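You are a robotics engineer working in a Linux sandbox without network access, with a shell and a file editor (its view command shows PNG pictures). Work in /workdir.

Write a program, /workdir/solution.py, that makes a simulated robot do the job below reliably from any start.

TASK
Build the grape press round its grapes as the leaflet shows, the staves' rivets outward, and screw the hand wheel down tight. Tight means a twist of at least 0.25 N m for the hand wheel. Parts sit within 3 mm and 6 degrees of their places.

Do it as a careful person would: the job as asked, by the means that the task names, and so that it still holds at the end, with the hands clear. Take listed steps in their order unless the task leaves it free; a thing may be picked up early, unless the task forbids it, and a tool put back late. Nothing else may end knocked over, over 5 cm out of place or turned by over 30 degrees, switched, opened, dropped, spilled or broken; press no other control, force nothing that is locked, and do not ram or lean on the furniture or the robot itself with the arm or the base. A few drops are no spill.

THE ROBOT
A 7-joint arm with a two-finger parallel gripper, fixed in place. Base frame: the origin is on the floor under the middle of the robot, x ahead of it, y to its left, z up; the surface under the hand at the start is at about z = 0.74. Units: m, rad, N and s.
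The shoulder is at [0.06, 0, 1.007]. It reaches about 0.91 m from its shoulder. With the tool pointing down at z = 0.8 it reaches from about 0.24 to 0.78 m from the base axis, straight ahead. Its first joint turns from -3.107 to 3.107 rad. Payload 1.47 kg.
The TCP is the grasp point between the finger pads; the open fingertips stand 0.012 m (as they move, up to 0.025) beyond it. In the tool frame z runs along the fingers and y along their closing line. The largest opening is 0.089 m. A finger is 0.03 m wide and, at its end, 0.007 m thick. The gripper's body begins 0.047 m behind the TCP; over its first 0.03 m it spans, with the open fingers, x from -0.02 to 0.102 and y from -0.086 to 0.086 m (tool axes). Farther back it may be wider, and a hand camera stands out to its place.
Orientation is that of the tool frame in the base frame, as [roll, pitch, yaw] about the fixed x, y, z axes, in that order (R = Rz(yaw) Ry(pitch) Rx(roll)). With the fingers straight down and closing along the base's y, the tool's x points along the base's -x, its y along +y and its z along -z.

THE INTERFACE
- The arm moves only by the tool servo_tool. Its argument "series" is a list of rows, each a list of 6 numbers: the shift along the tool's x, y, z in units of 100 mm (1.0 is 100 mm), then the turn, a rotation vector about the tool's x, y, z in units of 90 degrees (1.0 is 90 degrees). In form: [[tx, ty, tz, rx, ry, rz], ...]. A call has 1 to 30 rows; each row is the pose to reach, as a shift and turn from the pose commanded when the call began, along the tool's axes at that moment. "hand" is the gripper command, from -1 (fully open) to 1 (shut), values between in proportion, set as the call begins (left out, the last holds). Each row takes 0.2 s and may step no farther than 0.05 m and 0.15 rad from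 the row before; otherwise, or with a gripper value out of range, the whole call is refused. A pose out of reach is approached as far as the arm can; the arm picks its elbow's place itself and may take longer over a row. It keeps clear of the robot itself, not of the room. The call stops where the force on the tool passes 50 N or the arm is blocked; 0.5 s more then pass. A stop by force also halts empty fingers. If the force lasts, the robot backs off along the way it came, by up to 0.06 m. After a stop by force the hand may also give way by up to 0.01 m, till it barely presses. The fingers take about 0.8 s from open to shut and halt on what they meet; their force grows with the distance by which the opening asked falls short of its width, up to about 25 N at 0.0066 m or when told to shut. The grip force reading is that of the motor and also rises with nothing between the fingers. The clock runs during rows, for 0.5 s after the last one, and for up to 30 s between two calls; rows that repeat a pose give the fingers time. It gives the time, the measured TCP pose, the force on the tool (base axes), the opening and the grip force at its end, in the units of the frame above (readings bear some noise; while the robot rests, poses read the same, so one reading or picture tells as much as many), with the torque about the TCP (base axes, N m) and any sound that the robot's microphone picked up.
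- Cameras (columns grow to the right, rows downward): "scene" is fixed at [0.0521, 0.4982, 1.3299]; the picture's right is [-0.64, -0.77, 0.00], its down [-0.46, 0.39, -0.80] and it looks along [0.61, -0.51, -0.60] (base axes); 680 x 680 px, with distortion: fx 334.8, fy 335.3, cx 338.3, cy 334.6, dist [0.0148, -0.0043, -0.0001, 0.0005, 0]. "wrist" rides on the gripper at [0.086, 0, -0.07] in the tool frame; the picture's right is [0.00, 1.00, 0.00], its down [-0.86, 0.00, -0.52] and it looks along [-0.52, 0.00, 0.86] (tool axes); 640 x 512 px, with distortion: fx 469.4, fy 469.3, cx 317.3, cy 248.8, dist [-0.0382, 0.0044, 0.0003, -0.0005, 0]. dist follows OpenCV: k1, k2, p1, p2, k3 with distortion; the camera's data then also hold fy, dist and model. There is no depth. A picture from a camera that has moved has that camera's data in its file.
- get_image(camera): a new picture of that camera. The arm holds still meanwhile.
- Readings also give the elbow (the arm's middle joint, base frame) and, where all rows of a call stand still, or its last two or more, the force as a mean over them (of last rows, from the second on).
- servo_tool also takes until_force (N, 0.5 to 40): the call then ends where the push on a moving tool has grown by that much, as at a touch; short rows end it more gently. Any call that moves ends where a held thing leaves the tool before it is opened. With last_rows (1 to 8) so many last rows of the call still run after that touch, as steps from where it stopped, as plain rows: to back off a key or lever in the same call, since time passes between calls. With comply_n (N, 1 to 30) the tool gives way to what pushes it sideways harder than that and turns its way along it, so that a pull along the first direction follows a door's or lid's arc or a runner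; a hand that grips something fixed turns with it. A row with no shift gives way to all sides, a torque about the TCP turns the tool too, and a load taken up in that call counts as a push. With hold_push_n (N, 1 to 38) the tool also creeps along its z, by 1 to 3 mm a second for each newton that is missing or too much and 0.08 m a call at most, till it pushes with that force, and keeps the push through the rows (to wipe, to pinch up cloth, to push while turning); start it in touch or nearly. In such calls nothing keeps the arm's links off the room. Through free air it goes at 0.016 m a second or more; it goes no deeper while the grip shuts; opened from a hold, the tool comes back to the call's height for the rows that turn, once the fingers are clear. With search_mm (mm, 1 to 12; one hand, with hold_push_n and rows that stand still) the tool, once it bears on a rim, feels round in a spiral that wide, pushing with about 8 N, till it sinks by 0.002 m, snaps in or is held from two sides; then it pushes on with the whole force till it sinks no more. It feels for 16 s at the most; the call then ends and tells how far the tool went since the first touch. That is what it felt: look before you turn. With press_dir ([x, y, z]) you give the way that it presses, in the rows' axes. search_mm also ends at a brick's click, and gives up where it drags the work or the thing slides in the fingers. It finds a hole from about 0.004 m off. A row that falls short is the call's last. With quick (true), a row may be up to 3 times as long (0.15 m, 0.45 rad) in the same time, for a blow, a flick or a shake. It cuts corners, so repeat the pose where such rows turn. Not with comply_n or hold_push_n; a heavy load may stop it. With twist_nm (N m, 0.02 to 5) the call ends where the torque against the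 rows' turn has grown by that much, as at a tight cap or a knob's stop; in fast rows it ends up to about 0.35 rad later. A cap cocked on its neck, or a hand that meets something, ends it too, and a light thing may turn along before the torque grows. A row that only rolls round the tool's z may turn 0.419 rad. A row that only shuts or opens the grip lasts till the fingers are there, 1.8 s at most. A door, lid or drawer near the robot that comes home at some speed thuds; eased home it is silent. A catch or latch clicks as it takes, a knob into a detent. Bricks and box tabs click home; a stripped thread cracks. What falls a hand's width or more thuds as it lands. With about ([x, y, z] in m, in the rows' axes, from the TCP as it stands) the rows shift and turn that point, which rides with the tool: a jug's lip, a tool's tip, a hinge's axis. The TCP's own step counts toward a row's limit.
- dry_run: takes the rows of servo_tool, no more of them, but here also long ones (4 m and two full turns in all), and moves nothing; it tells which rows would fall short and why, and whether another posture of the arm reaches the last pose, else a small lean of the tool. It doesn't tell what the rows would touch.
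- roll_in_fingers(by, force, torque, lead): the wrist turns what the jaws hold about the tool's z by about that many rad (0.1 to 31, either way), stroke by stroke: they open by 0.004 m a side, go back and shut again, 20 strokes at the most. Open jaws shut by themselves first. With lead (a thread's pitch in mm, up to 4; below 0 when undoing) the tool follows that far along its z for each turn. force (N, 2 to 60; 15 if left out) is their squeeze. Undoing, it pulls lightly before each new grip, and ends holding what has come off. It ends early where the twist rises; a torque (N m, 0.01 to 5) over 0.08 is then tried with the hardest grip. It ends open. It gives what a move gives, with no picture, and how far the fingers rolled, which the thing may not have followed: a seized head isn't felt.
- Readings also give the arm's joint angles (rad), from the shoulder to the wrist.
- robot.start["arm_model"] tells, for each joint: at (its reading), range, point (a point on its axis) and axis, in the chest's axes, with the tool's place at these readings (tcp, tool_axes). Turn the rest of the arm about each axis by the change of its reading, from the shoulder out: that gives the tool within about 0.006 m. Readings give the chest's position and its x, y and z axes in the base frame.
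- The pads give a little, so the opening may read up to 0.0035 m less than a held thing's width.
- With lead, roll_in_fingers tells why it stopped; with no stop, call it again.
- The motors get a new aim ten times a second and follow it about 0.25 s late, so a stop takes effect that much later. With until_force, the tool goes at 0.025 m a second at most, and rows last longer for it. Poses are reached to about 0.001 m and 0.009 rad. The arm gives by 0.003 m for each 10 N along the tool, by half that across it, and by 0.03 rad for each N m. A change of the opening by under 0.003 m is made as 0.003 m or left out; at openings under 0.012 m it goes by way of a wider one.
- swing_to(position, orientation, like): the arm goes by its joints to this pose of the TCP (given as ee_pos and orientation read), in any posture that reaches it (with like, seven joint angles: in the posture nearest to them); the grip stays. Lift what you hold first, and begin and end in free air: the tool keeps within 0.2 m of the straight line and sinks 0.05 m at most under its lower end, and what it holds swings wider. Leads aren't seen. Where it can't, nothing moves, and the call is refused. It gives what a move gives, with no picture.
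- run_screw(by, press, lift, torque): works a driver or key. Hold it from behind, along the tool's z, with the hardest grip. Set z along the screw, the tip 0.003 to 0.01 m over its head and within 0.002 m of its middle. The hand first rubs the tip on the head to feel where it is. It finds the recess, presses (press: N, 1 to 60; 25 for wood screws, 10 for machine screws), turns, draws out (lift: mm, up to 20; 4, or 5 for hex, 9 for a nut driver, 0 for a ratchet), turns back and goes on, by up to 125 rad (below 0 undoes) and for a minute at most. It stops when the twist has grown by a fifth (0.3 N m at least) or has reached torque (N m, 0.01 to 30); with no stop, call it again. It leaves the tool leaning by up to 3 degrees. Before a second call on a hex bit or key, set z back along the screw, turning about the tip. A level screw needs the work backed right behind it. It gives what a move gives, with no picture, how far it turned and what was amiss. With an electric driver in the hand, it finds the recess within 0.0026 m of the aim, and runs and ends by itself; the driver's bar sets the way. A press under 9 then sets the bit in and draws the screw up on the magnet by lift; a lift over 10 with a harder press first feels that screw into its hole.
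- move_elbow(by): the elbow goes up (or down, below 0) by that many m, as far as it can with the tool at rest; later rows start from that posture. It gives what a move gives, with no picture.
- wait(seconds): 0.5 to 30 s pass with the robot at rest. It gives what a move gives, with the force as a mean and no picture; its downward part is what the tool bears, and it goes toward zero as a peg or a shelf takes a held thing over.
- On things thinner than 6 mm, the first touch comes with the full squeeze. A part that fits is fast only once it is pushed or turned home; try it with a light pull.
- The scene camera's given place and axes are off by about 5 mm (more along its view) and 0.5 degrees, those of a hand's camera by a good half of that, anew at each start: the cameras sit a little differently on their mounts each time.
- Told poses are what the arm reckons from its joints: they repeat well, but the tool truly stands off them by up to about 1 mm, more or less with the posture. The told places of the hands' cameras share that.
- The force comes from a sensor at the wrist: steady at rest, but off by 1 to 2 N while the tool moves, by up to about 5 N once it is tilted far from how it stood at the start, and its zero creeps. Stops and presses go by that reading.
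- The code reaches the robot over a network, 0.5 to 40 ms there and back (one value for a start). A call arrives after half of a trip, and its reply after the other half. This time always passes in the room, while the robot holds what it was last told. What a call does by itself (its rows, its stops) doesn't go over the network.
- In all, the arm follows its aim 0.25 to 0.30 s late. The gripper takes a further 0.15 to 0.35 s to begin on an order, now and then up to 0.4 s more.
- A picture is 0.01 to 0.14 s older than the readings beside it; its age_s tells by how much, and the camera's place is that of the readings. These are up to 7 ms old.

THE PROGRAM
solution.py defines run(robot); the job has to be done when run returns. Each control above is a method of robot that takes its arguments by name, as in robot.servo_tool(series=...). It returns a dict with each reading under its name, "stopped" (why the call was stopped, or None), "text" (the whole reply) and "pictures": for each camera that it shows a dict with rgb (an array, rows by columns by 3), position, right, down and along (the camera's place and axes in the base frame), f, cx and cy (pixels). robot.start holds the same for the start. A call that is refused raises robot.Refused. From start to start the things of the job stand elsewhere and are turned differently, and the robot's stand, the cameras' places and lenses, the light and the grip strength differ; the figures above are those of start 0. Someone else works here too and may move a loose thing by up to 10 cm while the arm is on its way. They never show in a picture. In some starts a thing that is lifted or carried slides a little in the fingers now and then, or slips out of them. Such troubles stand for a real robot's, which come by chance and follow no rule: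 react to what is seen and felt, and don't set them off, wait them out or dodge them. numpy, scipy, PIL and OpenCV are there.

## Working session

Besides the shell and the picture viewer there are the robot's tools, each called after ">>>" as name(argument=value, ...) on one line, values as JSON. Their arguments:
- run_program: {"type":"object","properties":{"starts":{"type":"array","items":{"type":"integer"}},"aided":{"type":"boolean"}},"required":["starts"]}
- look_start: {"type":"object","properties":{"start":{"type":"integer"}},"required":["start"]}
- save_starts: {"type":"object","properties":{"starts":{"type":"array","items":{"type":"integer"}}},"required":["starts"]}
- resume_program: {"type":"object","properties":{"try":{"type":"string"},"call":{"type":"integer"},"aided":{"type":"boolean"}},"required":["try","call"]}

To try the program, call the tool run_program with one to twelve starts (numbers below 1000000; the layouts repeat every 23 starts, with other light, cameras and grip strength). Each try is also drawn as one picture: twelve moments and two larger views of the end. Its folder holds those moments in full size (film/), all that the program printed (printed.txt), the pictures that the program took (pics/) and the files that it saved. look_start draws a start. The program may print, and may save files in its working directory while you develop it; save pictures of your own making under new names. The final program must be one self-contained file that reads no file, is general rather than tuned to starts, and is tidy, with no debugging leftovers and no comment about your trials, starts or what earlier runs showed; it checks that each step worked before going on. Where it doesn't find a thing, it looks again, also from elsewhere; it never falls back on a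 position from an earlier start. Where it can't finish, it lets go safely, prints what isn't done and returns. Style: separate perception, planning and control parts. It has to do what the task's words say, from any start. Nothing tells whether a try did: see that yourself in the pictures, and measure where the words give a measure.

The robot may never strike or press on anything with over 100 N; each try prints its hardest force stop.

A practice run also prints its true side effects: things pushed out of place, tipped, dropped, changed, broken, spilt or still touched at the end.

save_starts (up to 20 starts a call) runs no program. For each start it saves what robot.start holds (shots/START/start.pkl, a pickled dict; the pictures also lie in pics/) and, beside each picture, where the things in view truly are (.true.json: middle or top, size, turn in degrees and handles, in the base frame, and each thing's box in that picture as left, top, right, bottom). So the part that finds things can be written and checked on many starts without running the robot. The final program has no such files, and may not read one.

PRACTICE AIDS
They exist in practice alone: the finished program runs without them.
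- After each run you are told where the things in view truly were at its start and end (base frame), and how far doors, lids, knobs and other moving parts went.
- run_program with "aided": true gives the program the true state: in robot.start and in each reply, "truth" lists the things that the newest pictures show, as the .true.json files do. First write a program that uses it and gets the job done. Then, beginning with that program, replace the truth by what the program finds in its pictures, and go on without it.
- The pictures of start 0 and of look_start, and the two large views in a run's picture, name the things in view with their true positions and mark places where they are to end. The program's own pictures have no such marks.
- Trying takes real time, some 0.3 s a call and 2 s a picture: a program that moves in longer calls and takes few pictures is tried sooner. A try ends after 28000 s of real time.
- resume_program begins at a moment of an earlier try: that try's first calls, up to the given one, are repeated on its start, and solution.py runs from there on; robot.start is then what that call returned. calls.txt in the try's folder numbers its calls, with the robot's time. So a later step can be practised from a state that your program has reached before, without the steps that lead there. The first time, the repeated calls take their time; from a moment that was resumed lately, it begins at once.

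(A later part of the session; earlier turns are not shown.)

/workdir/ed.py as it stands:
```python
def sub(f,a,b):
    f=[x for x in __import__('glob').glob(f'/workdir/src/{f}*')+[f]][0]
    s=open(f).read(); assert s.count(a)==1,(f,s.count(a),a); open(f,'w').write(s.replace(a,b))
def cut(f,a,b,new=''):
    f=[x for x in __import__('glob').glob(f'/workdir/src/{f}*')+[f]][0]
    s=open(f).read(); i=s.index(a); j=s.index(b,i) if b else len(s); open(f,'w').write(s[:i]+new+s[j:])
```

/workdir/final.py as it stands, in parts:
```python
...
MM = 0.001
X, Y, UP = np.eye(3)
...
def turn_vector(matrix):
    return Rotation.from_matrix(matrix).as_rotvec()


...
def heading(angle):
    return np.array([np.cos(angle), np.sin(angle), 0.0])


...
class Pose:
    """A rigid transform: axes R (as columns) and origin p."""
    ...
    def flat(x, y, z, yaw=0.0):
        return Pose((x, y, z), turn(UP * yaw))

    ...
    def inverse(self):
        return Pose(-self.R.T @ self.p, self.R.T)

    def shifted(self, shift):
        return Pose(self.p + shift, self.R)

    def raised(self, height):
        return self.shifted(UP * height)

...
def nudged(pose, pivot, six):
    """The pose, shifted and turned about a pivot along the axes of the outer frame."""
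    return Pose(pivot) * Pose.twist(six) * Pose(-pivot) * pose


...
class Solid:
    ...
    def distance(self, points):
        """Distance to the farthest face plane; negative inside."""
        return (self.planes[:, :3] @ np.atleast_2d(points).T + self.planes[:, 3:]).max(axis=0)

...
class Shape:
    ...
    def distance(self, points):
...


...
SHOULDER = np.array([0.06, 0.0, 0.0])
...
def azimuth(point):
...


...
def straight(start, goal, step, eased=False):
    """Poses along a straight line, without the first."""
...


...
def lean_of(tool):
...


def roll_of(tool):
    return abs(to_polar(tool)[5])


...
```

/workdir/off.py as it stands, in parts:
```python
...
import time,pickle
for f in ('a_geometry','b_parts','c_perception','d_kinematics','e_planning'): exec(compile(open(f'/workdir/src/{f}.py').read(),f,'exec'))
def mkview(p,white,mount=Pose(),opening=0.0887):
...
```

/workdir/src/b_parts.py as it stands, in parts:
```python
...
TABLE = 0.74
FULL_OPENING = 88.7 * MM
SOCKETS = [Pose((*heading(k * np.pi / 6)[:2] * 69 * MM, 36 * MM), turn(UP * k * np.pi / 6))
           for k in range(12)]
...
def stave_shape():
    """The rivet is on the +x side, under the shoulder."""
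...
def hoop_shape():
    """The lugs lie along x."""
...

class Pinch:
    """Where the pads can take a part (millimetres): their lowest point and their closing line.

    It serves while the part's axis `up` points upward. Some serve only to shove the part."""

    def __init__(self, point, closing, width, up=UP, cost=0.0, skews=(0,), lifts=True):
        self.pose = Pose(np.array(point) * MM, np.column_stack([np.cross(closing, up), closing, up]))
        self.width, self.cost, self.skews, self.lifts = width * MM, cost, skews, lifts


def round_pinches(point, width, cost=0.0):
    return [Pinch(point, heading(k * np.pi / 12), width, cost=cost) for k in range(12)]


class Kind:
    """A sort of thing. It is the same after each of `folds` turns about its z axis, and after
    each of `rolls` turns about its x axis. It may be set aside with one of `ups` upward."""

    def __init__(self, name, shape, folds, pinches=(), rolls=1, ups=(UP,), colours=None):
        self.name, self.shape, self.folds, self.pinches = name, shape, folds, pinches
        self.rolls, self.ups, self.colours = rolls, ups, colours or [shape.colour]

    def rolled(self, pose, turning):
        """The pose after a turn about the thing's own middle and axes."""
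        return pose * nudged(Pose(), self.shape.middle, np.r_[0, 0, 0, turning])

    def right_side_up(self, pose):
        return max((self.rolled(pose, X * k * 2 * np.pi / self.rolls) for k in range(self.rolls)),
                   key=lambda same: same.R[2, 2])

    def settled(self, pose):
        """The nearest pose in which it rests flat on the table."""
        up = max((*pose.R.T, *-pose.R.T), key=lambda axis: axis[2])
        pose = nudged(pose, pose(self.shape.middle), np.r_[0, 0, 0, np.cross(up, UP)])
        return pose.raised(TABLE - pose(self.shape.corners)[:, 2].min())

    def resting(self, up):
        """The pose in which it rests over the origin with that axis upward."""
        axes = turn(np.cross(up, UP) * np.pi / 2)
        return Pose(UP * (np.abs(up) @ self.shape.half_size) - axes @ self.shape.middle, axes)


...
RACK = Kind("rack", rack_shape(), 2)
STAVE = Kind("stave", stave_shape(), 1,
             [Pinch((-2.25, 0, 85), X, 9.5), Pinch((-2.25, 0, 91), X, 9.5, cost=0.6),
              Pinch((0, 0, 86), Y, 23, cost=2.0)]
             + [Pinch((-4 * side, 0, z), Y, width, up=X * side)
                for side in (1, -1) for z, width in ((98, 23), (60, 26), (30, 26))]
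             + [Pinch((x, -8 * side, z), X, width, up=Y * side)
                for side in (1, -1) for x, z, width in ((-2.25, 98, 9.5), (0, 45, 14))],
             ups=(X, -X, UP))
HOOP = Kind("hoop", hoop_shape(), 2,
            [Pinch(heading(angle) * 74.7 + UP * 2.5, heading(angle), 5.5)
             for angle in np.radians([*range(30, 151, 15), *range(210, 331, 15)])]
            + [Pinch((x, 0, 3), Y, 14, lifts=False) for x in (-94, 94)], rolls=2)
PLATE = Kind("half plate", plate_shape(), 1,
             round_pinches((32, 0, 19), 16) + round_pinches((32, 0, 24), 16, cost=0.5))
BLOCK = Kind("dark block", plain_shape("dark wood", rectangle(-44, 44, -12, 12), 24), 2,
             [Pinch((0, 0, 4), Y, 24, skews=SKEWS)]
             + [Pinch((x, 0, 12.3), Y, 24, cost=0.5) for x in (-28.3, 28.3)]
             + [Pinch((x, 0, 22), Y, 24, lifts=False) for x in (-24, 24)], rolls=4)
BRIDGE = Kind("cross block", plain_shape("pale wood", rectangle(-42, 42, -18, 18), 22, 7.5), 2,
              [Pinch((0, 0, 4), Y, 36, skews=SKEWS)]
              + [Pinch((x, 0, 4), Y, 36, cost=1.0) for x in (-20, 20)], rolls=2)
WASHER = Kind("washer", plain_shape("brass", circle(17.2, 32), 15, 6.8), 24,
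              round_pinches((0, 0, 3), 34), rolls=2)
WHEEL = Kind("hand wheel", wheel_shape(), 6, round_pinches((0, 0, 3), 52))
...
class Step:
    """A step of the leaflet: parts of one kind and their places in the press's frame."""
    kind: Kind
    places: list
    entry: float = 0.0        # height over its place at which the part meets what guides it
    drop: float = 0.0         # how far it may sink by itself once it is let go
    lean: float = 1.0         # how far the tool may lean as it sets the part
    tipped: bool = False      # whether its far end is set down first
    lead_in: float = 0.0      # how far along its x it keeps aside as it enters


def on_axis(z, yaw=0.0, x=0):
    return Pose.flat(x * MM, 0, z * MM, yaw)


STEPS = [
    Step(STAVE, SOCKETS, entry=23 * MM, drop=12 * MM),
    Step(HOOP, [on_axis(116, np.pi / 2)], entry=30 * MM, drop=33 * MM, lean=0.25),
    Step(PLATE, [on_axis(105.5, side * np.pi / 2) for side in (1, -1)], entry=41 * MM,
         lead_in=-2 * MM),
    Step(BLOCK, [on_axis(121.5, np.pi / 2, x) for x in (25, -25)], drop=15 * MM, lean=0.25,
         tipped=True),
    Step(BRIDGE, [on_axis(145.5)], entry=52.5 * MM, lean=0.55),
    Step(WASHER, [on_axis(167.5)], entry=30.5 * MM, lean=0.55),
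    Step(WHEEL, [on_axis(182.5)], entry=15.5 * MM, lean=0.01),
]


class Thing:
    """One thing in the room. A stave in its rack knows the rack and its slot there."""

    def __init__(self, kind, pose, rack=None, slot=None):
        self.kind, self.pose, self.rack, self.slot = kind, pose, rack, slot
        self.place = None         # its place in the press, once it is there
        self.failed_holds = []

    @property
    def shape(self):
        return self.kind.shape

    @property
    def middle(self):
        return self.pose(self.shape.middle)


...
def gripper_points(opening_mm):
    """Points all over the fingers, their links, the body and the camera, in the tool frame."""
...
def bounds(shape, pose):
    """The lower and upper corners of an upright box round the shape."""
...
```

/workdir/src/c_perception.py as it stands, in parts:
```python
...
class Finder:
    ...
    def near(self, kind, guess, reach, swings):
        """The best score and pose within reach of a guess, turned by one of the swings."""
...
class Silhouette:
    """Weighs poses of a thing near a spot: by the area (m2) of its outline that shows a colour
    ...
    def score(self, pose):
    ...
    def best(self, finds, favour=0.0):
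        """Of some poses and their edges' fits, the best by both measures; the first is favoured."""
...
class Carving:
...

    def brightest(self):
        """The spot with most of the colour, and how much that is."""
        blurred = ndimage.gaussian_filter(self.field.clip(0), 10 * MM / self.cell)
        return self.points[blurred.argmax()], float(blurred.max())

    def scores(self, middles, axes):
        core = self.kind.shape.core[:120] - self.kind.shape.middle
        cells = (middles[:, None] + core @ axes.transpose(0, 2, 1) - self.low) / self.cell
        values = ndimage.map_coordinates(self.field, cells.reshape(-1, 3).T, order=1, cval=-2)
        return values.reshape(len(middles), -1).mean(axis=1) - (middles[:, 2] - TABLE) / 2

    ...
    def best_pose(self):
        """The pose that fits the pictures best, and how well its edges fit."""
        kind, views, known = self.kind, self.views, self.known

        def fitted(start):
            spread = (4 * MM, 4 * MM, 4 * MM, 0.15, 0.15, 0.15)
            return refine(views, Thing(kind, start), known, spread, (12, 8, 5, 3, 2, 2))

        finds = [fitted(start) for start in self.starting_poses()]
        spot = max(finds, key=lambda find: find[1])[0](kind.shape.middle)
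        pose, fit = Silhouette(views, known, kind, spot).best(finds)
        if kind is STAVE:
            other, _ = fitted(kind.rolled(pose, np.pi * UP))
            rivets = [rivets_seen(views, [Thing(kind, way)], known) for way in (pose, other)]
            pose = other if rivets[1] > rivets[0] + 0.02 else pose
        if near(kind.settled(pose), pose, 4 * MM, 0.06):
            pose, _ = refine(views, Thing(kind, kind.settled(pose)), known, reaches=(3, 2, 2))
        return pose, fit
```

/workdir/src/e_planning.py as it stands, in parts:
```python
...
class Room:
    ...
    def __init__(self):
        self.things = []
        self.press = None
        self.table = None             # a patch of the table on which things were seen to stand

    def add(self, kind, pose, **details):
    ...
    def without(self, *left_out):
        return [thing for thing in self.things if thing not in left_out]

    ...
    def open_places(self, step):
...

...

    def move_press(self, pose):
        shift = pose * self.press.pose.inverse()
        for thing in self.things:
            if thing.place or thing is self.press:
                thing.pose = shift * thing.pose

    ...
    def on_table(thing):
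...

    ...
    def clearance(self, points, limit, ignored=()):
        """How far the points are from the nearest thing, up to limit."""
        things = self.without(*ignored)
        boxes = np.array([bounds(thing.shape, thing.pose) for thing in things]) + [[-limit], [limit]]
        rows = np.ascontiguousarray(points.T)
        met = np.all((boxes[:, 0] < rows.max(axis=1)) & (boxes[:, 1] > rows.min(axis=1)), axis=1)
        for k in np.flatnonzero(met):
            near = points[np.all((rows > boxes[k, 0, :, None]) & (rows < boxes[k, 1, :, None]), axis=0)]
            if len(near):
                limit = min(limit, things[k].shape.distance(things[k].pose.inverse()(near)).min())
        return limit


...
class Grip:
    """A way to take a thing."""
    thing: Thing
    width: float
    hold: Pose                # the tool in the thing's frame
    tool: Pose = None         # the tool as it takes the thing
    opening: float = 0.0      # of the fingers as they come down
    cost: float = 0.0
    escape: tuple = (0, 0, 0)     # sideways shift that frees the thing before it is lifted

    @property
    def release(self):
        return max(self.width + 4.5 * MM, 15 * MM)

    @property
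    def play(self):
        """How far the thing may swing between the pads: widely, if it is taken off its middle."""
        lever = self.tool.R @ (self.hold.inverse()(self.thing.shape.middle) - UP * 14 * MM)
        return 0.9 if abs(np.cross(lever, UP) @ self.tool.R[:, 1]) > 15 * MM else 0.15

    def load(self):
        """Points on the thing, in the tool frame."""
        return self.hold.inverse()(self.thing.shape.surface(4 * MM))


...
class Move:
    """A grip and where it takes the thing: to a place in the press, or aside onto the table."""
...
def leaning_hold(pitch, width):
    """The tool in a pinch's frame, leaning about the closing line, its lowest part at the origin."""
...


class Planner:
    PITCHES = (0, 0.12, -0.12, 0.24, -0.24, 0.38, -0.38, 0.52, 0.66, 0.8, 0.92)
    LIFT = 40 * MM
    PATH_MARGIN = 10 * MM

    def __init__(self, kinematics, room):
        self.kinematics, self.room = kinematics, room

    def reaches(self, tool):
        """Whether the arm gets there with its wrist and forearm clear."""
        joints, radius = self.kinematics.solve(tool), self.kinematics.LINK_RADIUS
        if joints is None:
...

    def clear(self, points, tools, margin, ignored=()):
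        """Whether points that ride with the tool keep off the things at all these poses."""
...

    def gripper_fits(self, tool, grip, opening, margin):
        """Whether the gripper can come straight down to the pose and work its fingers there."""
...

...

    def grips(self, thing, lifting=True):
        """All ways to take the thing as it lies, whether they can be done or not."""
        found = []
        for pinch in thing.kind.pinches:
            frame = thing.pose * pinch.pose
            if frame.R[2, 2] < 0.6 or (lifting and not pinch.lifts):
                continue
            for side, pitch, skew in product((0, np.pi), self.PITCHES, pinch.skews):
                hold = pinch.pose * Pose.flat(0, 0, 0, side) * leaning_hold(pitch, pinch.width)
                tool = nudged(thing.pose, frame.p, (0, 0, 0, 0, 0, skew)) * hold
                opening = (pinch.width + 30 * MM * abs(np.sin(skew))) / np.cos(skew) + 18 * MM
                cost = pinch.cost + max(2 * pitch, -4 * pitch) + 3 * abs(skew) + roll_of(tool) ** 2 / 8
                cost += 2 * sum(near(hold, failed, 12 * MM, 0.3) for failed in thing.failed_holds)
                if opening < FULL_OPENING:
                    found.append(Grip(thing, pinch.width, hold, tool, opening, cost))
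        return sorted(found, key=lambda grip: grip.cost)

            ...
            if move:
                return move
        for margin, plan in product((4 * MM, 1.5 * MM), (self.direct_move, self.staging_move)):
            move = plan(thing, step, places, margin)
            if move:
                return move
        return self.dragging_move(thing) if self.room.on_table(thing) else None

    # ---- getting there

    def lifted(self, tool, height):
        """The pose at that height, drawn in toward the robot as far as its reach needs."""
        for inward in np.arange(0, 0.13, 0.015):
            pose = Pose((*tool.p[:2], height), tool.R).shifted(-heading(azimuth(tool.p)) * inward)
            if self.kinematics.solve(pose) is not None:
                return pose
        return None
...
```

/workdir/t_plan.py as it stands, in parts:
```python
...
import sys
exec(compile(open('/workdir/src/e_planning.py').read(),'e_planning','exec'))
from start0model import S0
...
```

View /workdir/v/a.png

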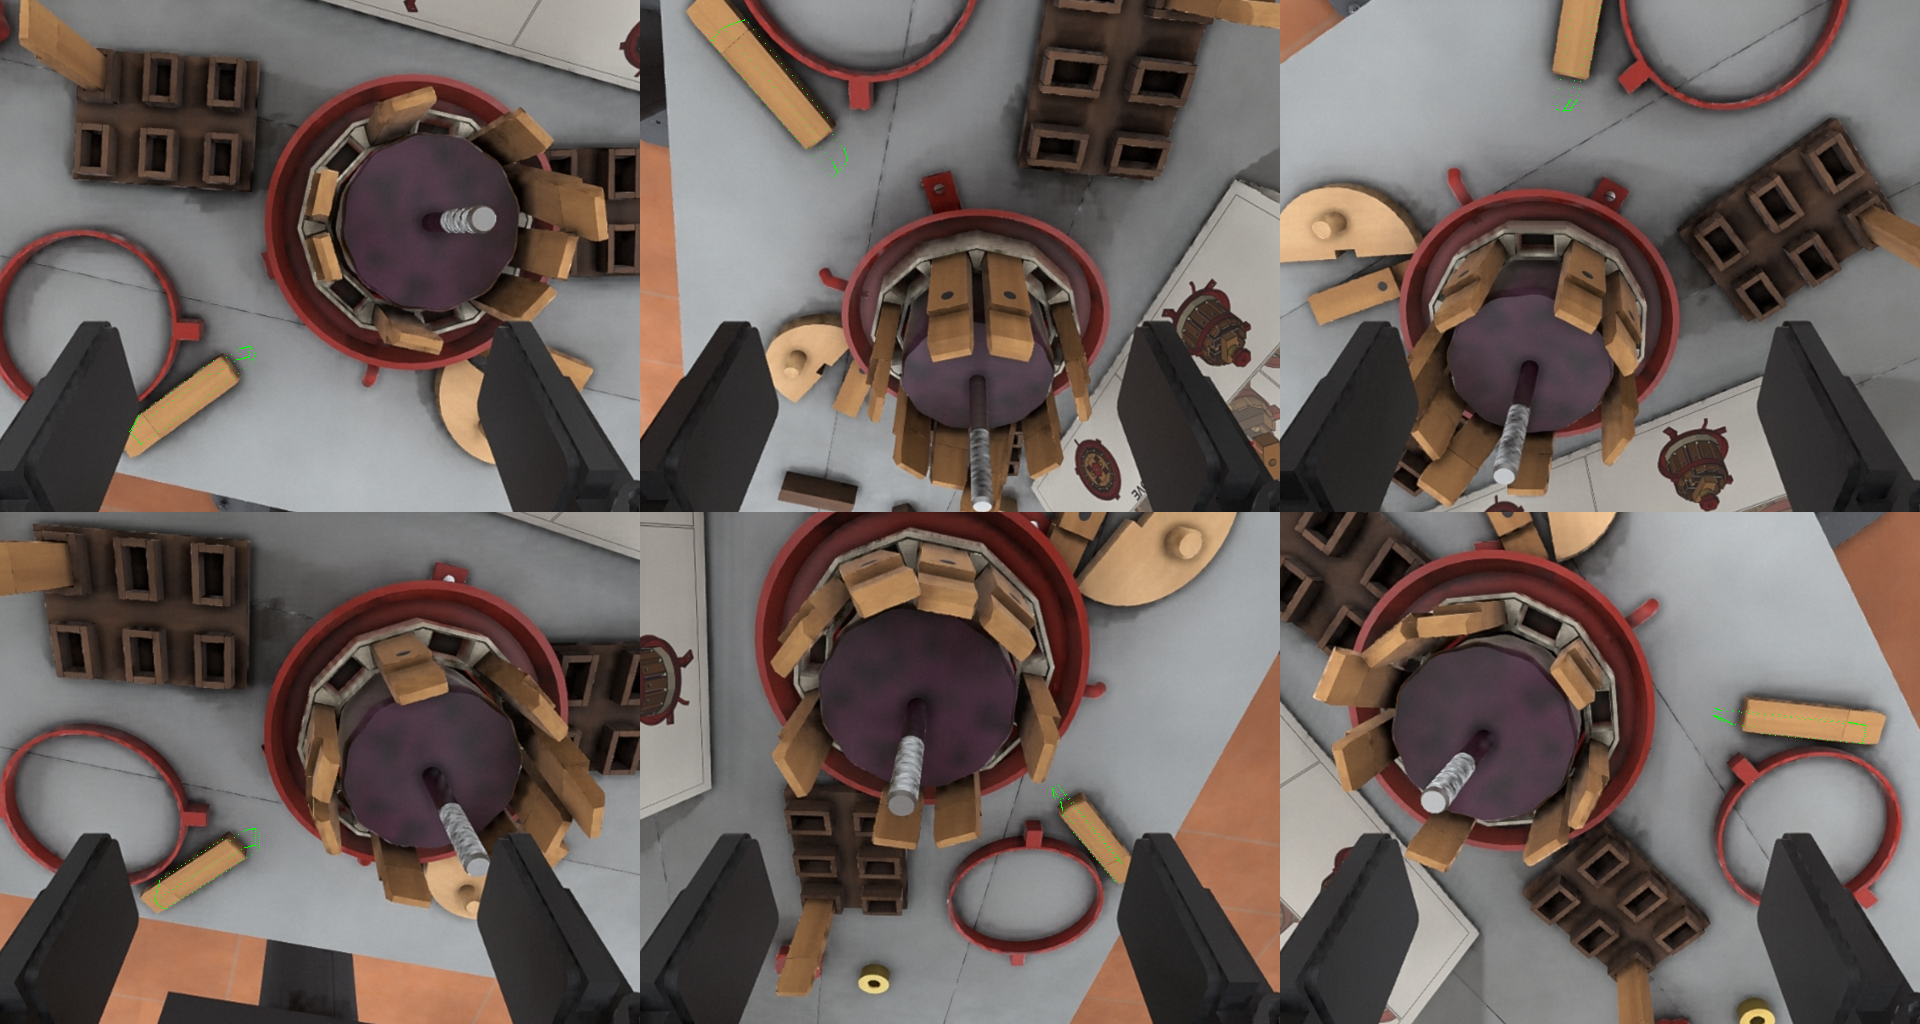

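```bash
cd /workdir && python3 - <<'E'
from ed import *
# ---------- perception
cut('c_perception','    def brightest(self):','    def scores(self','''    def bright_spots(self):
        """The spots with most of the colour, the brightest first."""
        blurred = ndimage.gaussian_filter(self.field.clip(0), 10 * MM / self.cell).ravel()
        for _ in range(3):
            spot = self.points[blurred.argmax()]
            if blurred.max() > 0.01:
                yield spot
            blurred[np.linalg.norm(self.points - spot, axis=1) < 90 * MM] = 0

''')
sub('c_perception','''        """The pose that fits the pictures best, and how well its edges fit."""''','''        """The pose that fits the pictures best, or None if even that fits poorly."""''')
sub('c_perception','''        pose, fit = Silhouette(views, known, kind, spot).best(finds)
''','''        outline = Silhouette(views, known, kind, spot)
        pose, fit = outline.best(finds)
        if fit < 0.25 or outline.score(pose) < (10 * MM) ** 2:
            return None
''')
sub('c_perception','''known, reaches=(3, 2, 2))
        return pose, fit
''','''known, reaches=(3, 2, 2))
        return pose
''')
# ---------- parts
cut('b_parts','class Pinch:','def round_pinches','''class Pinch:
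    """Where the pads can take a part (millimetres): their lowest point and their closing line.

    It serves while the part's axis `up` points upward: to build the part in, to set it aside
    or to shove it."""

    def __init__(self, point, closing, width, up=UP, cost=0.0, skews=(0,),
                 uses=("build", "aside", "shove")):
        self.pose = Pose(np.array(point) * MM, np.column_stack([np.cross(closing, up), closing, up]))
        self.width, self.cost, self.skews, self.uses = width * MM, cost, skews, uses


''')
cut('b_parts','STAVE = Kind(','PLATE = Kind','''STAVE = Kind("stave", stave_shape(), 1,
             [Pinch((-2.25, 0, 85), X, 9.5), Pinch((-2.25, 0, 91), X, 9.5, cost=0.6)]
             + [Pinch((0, 0, z), closing, width, up, cost=1.0, uses=["aside"])
                for closing, width in ((X, 14), (Y, 26))
                for z, up in ((62, UP), (35, UP), (48, -UP), (22, -UP))]
             + [Pinch(UP * z - up * depth, closing, width, up, cost=abs(z - 62) / 40, uses=["aside"])
                for z in (62, 48, 76, 30, 14)
                for closing, width, depth, ups in ((Y, 26, 4.5, (X, -X)), (X, 14, 5, (Y, -Y)))
                for up in ups],
             ups=(X, -X, Y, -Y))
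HOOP = Kind("hoop", hoop_shape(), 2,
            [Pinch(heading(angle) * 74.7 + UP * 2.5, heading(angle), 5.5)
             for angle in np.radians([*range(30, 151, 15), *range(210, 331, 15)])]
            + [Pinch((x, 0, 3), Y, 14, uses=["shove"]) for x in (-94, 94)], rolls=2)
''')
sub('b_parts','''Pinch((x, 0, 22), Y, 24, lifts=False)''','''Pinch((x, 0, 22), Y, 24, uses=["shove"])''')
sub('b_parts','''It may be set aside with one of `ups` upward."""''','''It may also be laid down with one of `ups` upward."""''')
sub('b_parts','''rolls=1, ups=(UP,), colours=None''','''rolls=1, ups=(), colours=None''')
sub('b_parts','''    lead_in: float = 0.0      # how far along its x it keeps aside as it enters
''','''    lead_in: float = 0.0      # how far along its x it keeps aside as it enters
    slack: float = 2.2 * MM   # how far off its place it may be seen
    spins: bool = False       # whether any turn about its axis will do
''')
cut('b_parts','STEPS = [','class Thing','''STEPS = [
    Step(STAVE, SOCKETS, entry=23 * MM, drop=12 * MM, lean=0.4, slack=5 * MM),
    Step(HOOP, [on_axis(116, np.pi / 2)], entry=30 * MM, drop=33 * MM, lean=0.25, slack=3.2 * MM),
    Step(PLATE, [on_axis(105.5, side * np.pi / 2) for side in (1, -1)], entry=41 * MM,
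         lead_in=-2 * MM, slack=2.8 * MM),
    Step(BLOCK, [on_axis(121.5, np.pi / 2, x) for x in (25, -25)], drop=15 * MM, lean=0.25,
         tipped=True),
    Step(BRIDGE, [on_axis(145.5)], entry=52.5 * MM, lean=0.55, slack=3.2 * MM),
    Step(WASHER, [on_axis(167.5)], entry=30.5 * MM, lean=0.55, slack=3.2 * MM, spins=True),
    Step(WHEEL, [on_axis(182.5)], entry=15.5 * MM, lean=0.01, slack=3.2 * MM, spins=True),
]


''')
# ---------- planning
sub('e_planning','''        self.press = None
''','''        self.press = None
        self.held = None              # the thing in the fingers, which is in nobody's way
''')
sub('e_planning','''for thing in self.things if thing not in left_out]''','''for thing in self.things if thing not in (self.held, *left_out)]''')
sub('e_planning','''    def move_press(self, pose):''','''    def goals(self, step):
        """The open places of a step, each with every pose in which a part fills it."""
        return [(place, self.press.pose * place * Pose.flat(0, 0, 0, fold * 2 * np.pi / step.kind.folds))
                for place in self.open_places(step) for fold in range(step.kind.folds)]

    def note_place(self, thing):
        """Notes the place that the thing fills, if any, and tells whether there is one."""
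        step, thing.place = next(step for step in STEPS if step.kind is thing.kind), None
        for place, goal in self.goals(step):
            turning = turn_vector(thing.pose.R @ goal.R.T) * (1, 1, not step.spins)
            if (np.linalg.norm(thing.middle - goal(thing.shape.middle)) < step.slack
                    and np.linalg.norm(turning) < 0.075):
                thing.place = place
        return thing.place is not None

    def move_press(self, pose):''')
cut('e_planning','    def grips(self','    # ---- getting there','''    def grips(self, thing, use, margin):
        """All ways to take the thing as it lies, whether they can be done or not."""
        found = []
        for pinch in thing.kind.pinches:
            frame = thing.pose * pinch.pose
            if frame.R[2, 2] < 0.6 or use not in pinch.uses:
                continue
            for side, pitch, skew in product((0, np.pi), self.PITCHES, pinch.skews):
                hold = pinch.pose * Pose.flat(0, 0, 0, side) * leaning_hold(pitch, pinch.width)
                tool = nudged(thing.pose, frame.p, (0, 0, 0, 0, 0, skew)) * hold
                opening = (pinch.width + 30 * MM * abs(np.sin(skew))) / np.cos(skew) + 4.5 * margin
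                cost = pinch.cost + 2 * lean_of(tool) - 2 * min(pitch, 0) + 3 * abs(skew)
                cost += roll_of(tool) ** 2 / 8
                cost += 2 * sum(near(hold, failed, 15 * MM, 0.6) for failed in thing.failed_holds)
                if opening < FULL_OPENING and lean_of(tool) < self.STEEPEST:
                    found.append(Grip(thing, pinch.width, hold, tool, max(opening, 16 * MM), margin, cost))
        return sorted(found, key=lambda grip: grip.cost)

    @lru_cache(maxsize=3000)
    def can_take(self, grip):
        """Whether the grip can be done; finds the shift that frees a thing under an overhang."""
        thing, fingers, load = grip.thing, gripper_points(round(grip.width / MM)), grip.load()
        if not (thing.shape.distance(grip.hold(fingers)).min() > -2.2 * MM
                and self.gripper_fits(grip.tool, grip, grip.opening, grip.margin)
                and self.reaches(grip.tool) and self.reaches(grip.tool.raised(self.LIFT))):
            return False
        if thing.rack:
            return True
        low, carried = grip.tool.raised(2 * MM), np.vstack([load, fingers])
        leeway = self.room.clearance(low(carried), 3.5 * MM, [thing]) - 0.5 * MM
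        shifts = [np.zeros(3)] + [heading(k * np.pi / 6) * length * MM
                                  for length in (12, 24, 40, 60) for k in range(12)]
        for shift in shifts:
            slide = [low.shifted(shift * s) for s in (0.25, 0.5, 0.75)]
            rise = [low.shifted(shift).raised(height * MM) for height in range(0, 60, 8)]
            if (self.clear(carried, rise, leeway, [thing])
                    and self.clear(carried, slide, min(leeway, 0.0), [thing]) and self.reaches(rise[3])):
                grip.escape = shift
                return True
        return False

    # ---- setting it down

    def can_set(self, move, largest_drop=0.0, margin=2 * MM):
        """Whether the move can end as planned; finds the least drop that lets the fingers open."""
        for move.drop in np.arange(0, largest_drop + 0.5 * MM, MM):
            if self.gripper_fits(move.tool, move.grip, move.grip.release, margin):
                return self.reaches(move.tool) and self.reaches(move.tool.raised(2 * self.LIFT))
        return False

    def moves_into(self, grips, step):
        """All moves of these grips to the places in the press that no stray part blocks."""
        strays = [thing for thing in self.room.without(*{grip.thing for grip in grips})
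                  if not (thing.place or thing is self.room.press)]
        found = []
        for place, goal in self.room.goals(step):
            column = np.vstack([goal.raised(height * MM)(step.kind.shape.core) for height in (0, 30)])
            if self.room.clearance(column, 0.0, self.room.without(*strays)) >= 0:
                found += [Move(grip, goal, place, step.tipped) for grip in grips
                          if lean_of(goal * grip.hold) <= step.lean]
        return sorted(found, key=lambda move: move.grip.cost + 2 * lean_of(move.tool)
                      + roll_of(move.tool) ** 2 / 8)

    def direct_move(self, thing, step, margin):
        for move in self.moves_into(self.grips(thing, "build", margin), step):
            if self.can_take(move.grip) and self.can_set(move, step.drop):
                return move
        return None

    def free_spots(self, thing, up):
        """Free places on the table; the roomy ones, far from its edges and near by come first."""
        corners, found = thing.kind.resting(up)(thing.shape.corners), []
        size = np.linalg.norm(corners[:, :2], axis=1).max()
        for angle, radius in product(np.arange(-1.1, 1.1, 0.05), np.arange(0.36, 0.66, 0.03)):
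            spot = SHOULDER + heading(angle) * radius + UP * TABLE
            column = spot + np.outer([4, 14, 30, 45, 100], UP) * MM
            room = self.room.clearance(column, size + 60 * MM, [thing]) - size
            inland = min(-self.room.table.distance(spot)[0] - size / 2, 0.13)
            if room > 5 * MM and inland > 10 * MM:
                found.append((np.linalg.norm(spot - thing.middle) / 8 - room - inland / 2, spot))
        spots = []
        for _, spot in sorted(found, key=lambda pair: pair[0]):
            if all(np.linalg.norm(spot - other) > 45 * MM for other in spots):
                spots.append(spot)
        return spots[:12]

    def moves_aside(self, grip, up, spots):
        """Moves that set the gripped thing down on the table with that axis upward."""
        rest = grip.thing.kind.resting(up)
        if lean_of(rest * grip.hold) > self.STEEPEST:
            return
        for spot in spots:
            moves = [Move(grip, Pose.flat(*spot, yaw) * rest) for yaw in np.arange(12) * np.pi / 6]
            yield from islice((move for move in sorted(moves, key=lambda move: roll_of(move.tool))
                               if self.clear(grip.load(), [move.tool], 5 * MM, [grip.thing])
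                               and self.can_set(move, margin=5 * MM)), 4)

    def staging_move(self, thing, up, margin, onward):
        """A move to a spot on the table from where onward() finds a further move."""
        spots, rest, was = self.free_spots(thing, up), thing.kind.resting(up), (thing.pose, thing.rack)
        grips = sorted((grip for grip in self.grips(thing, "aside", margin)
                        if lean_of(rest * grip.hold) <= self.STEEPEST),
                       key=lambda grip: grip.cost + 3 * lean_of(rest * grip.hold) ** 2)
        for grip in islice(filter(self.can_take, grips), 4):
            for move in islice(self.moves_aside(grip, up, spots), 12):
                thing.pose, thing.rack = move.goal, None
                further = onward()
                thing.pose, thing.rack = was
                if further:
                    return move
        return None

    def righting_move(self, thing, step, margin):
        """A move that stands the thing where it can be taken from straight above and built in."""
        upright = replace(step, lean=min(step.lean, 0.13))
        return self.staging_move(thing, UP, margin, lambda: self.direct_move(thing, upright, self.AMPLE))

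    def laying_move(self, thing, step, margin):
        """A move that lays the thing where it can be righted."""
        for up in sorted(thing.kind.ups, key=lambda up: -thing.pose.R[2] @ up)[:2]:
            move = self.staging_move(thing, up, margin, lambda: self.righting_move(thing, step, self.AMPLE))
            if move:
                return move
        return None

    def shoving_move(self, thing, step):
        """A move that slides the thing home from a little beside its place."""
        for move in self.moves_into(self.grips(thing, "shove", MM), step):
            grip, move.tipped, move.slides = move.grip, False, True
            if (near(move.tool, grip.tool, 20 * MM, 0.3) and abs(move.tool.p[2] - grip.tool.p[2]) < MM
                    and self.gripper_fits(grip.tool, grip, grip.opening, 0.3 * MM)
                    and self.can_set(move, margin=0.3 * MM)):
                return move
        return None

    def dragging_move(self, thing):
        """A move in which the shut fingers, pressed on its top, drag the thing to a freer spot."""
        def worth(shift):
            spot = thing.middle + shift
            return (self.room.clearance(spot + np.outer([0, 0.05, 0.1], UP), 0.12, [thing])
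                    - abs(np.linalg.norm((spot - SHOULDER)[:2]) - 0.5))

        top = (*thing.middle[:2], bounds(thing.shape, thing.pose)[1][2])
        shifts = [heading(k * np.pi / 6) * 70 * MM for k in range(12)]
        shifts = [shift for shift in sorted(shifts, key=worth, reverse=True)
                  if self.room.table.distance(thing.middle + shift)[0] < -40 * MM][:5]
        for pitch, roll in product(self.PITCHES, (0, 0.25, -0.25, 0.5, -0.5, 1.5, -1.5)):
            tool = Pose(top) * Pose.flat(0, 0, 0, azimuth(top) + roll) * leaning_hold(pitch, 0.0)
            grip = Grip(thing, 0.0, thing.pose.inverse() * tool, tool)
            if self.gripper_fits(tool, grip, 0.0, 6 * MM) and self.reaches(tool.raised(self.LIFT)):
                for move in (Move(grip, thing.pose.shifted(shift), slides=True) for shift in shifts):
                    way = [tool] + straight(tool, move.tool, 15 * MM)
                    if (self.clear(grip.load(), way[1:], 2 * MM, [thing]) and self.can_set(move)
                            and self.clear(gripper_points(0), way, 4 * MM, [thing])
                            and all(map(self.reaches, way))):
                        return move
        return None

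    def next_move(self, thing, step):
        """The move that brings the thing most nearly to its place, or None."""
        if np.linalg.norm((thing.middle - self.room.press.middle)[:2]) < 60 * MM:
            move = self.shoving_move(thing, step)
            if move:
                return move
        for margin in (self.AMPLE, 1.5 * MM):
            for plan in (self.direct_move, self.righting_move, self.laying_move):
                move = plan(thing, step, margin)
                if move:
                    return move
        low = bounds(thing.shape, thing.pose)[1][2] < TABLE + 40 * MM
        return self.dragging_move(thing) if low and self.room.on_table(thing) else None

''')
sub('e_planning','''    LIFT = 40 * MM
''','''    STEEPEST = 1.0            # lean of the tool
    AMPLE = 4 * MM            # room round the gripper
    LIFT = 40 * MM
''')
sub('e_planning','''    cost: float = 0.0
    escape''','''    margin: float = 0.0       # room that they keep from other things
    cost: float = 0.0
    escape''')
sub('e_planning','''        things = self.without(*ignored)
''','''        things = self.without(*ignored)
        if not things:
            return limit
''')
E
cat t_plan.py
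```

```text
from off import *
import sys
exec(compile(open('/workdir/src/e_planning.py').read(),'e_planning','exec'))
from start0model import S0
kin=Kinematics(S0)
def room_of(s):
    white,m,known=world(s);room=Room()
    for k in known:
        if k.kind.name=='full rack':
            r=room.add(RACK,k.pose)
            for sl in RACK_SLOTS: room.add(STAVE,k.pose*sl,rack=r,slot=sl)
        else: room.things.append(k)
    room.press=room.things[0];room.mark_table();return room
if __name__=='__main__':
  for s in map(int,sys.argv[1:]):
    room=room_of(s);pl=Planner(kin,room);t0=time.time();out=f'{s}:';at=Pose((.5,0,1.1),tool_axes(0))
    for step in STEPS:
        places=list(step.places);out+=' '+step.kind.name[:5]
        while places:
            th=min(room.loose(step.kind),key=lambda t:np.linalg.norm((t.middle-SHOULDER)[:2]));t=time.time()
            mv=pl.next_move(th,step)
            if mv is None: out+=' FAIL';break
            g=mv.grip;tag=''
            if lean_of(g.tool)>0.01: tag+=f'p{lean_of(g.tool):.2f}'
            if g.opening-g.width>0.019: tag+='skew'
            if np.any(g.escape): tag+=f'esc{np.linalg.norm(g.escape)*1e3:.0f}'
            if mv.drop: tag+=f'd{mv.drop*1e3:.0f}'
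            if mv.place is None: tag+='ASIDE'
            pts=gripper_points(round(g.opening/MM));h=pl.hover(g.tool,pts,0.06)
            if h is None or pl.route(at,h,pts) is None: tag+='NOROUTE1'
            pts=np.vstack([g.load(),gripper_points(round(g.width/MM))]);h=pl.hover(mv.tool,pts,0.02,[th])
            if h is None or pl.route(g.tool.shifted(g.escape).raised(.04),h,pts,[th]) is None: tag+='NOROUTE2'
            at=h or at;th.pose=mv.goal;th.rack=None
            if mv.place is not None: places.remove(mv.place);th.place=mv.place
            if time.time()-t>5: tag+=f'({time.time()-t:.0f}s)'
            out+=' '+tag if tag else '.'
    print(out,f'{time.time()-t0:.0f}s',flush=True)
```

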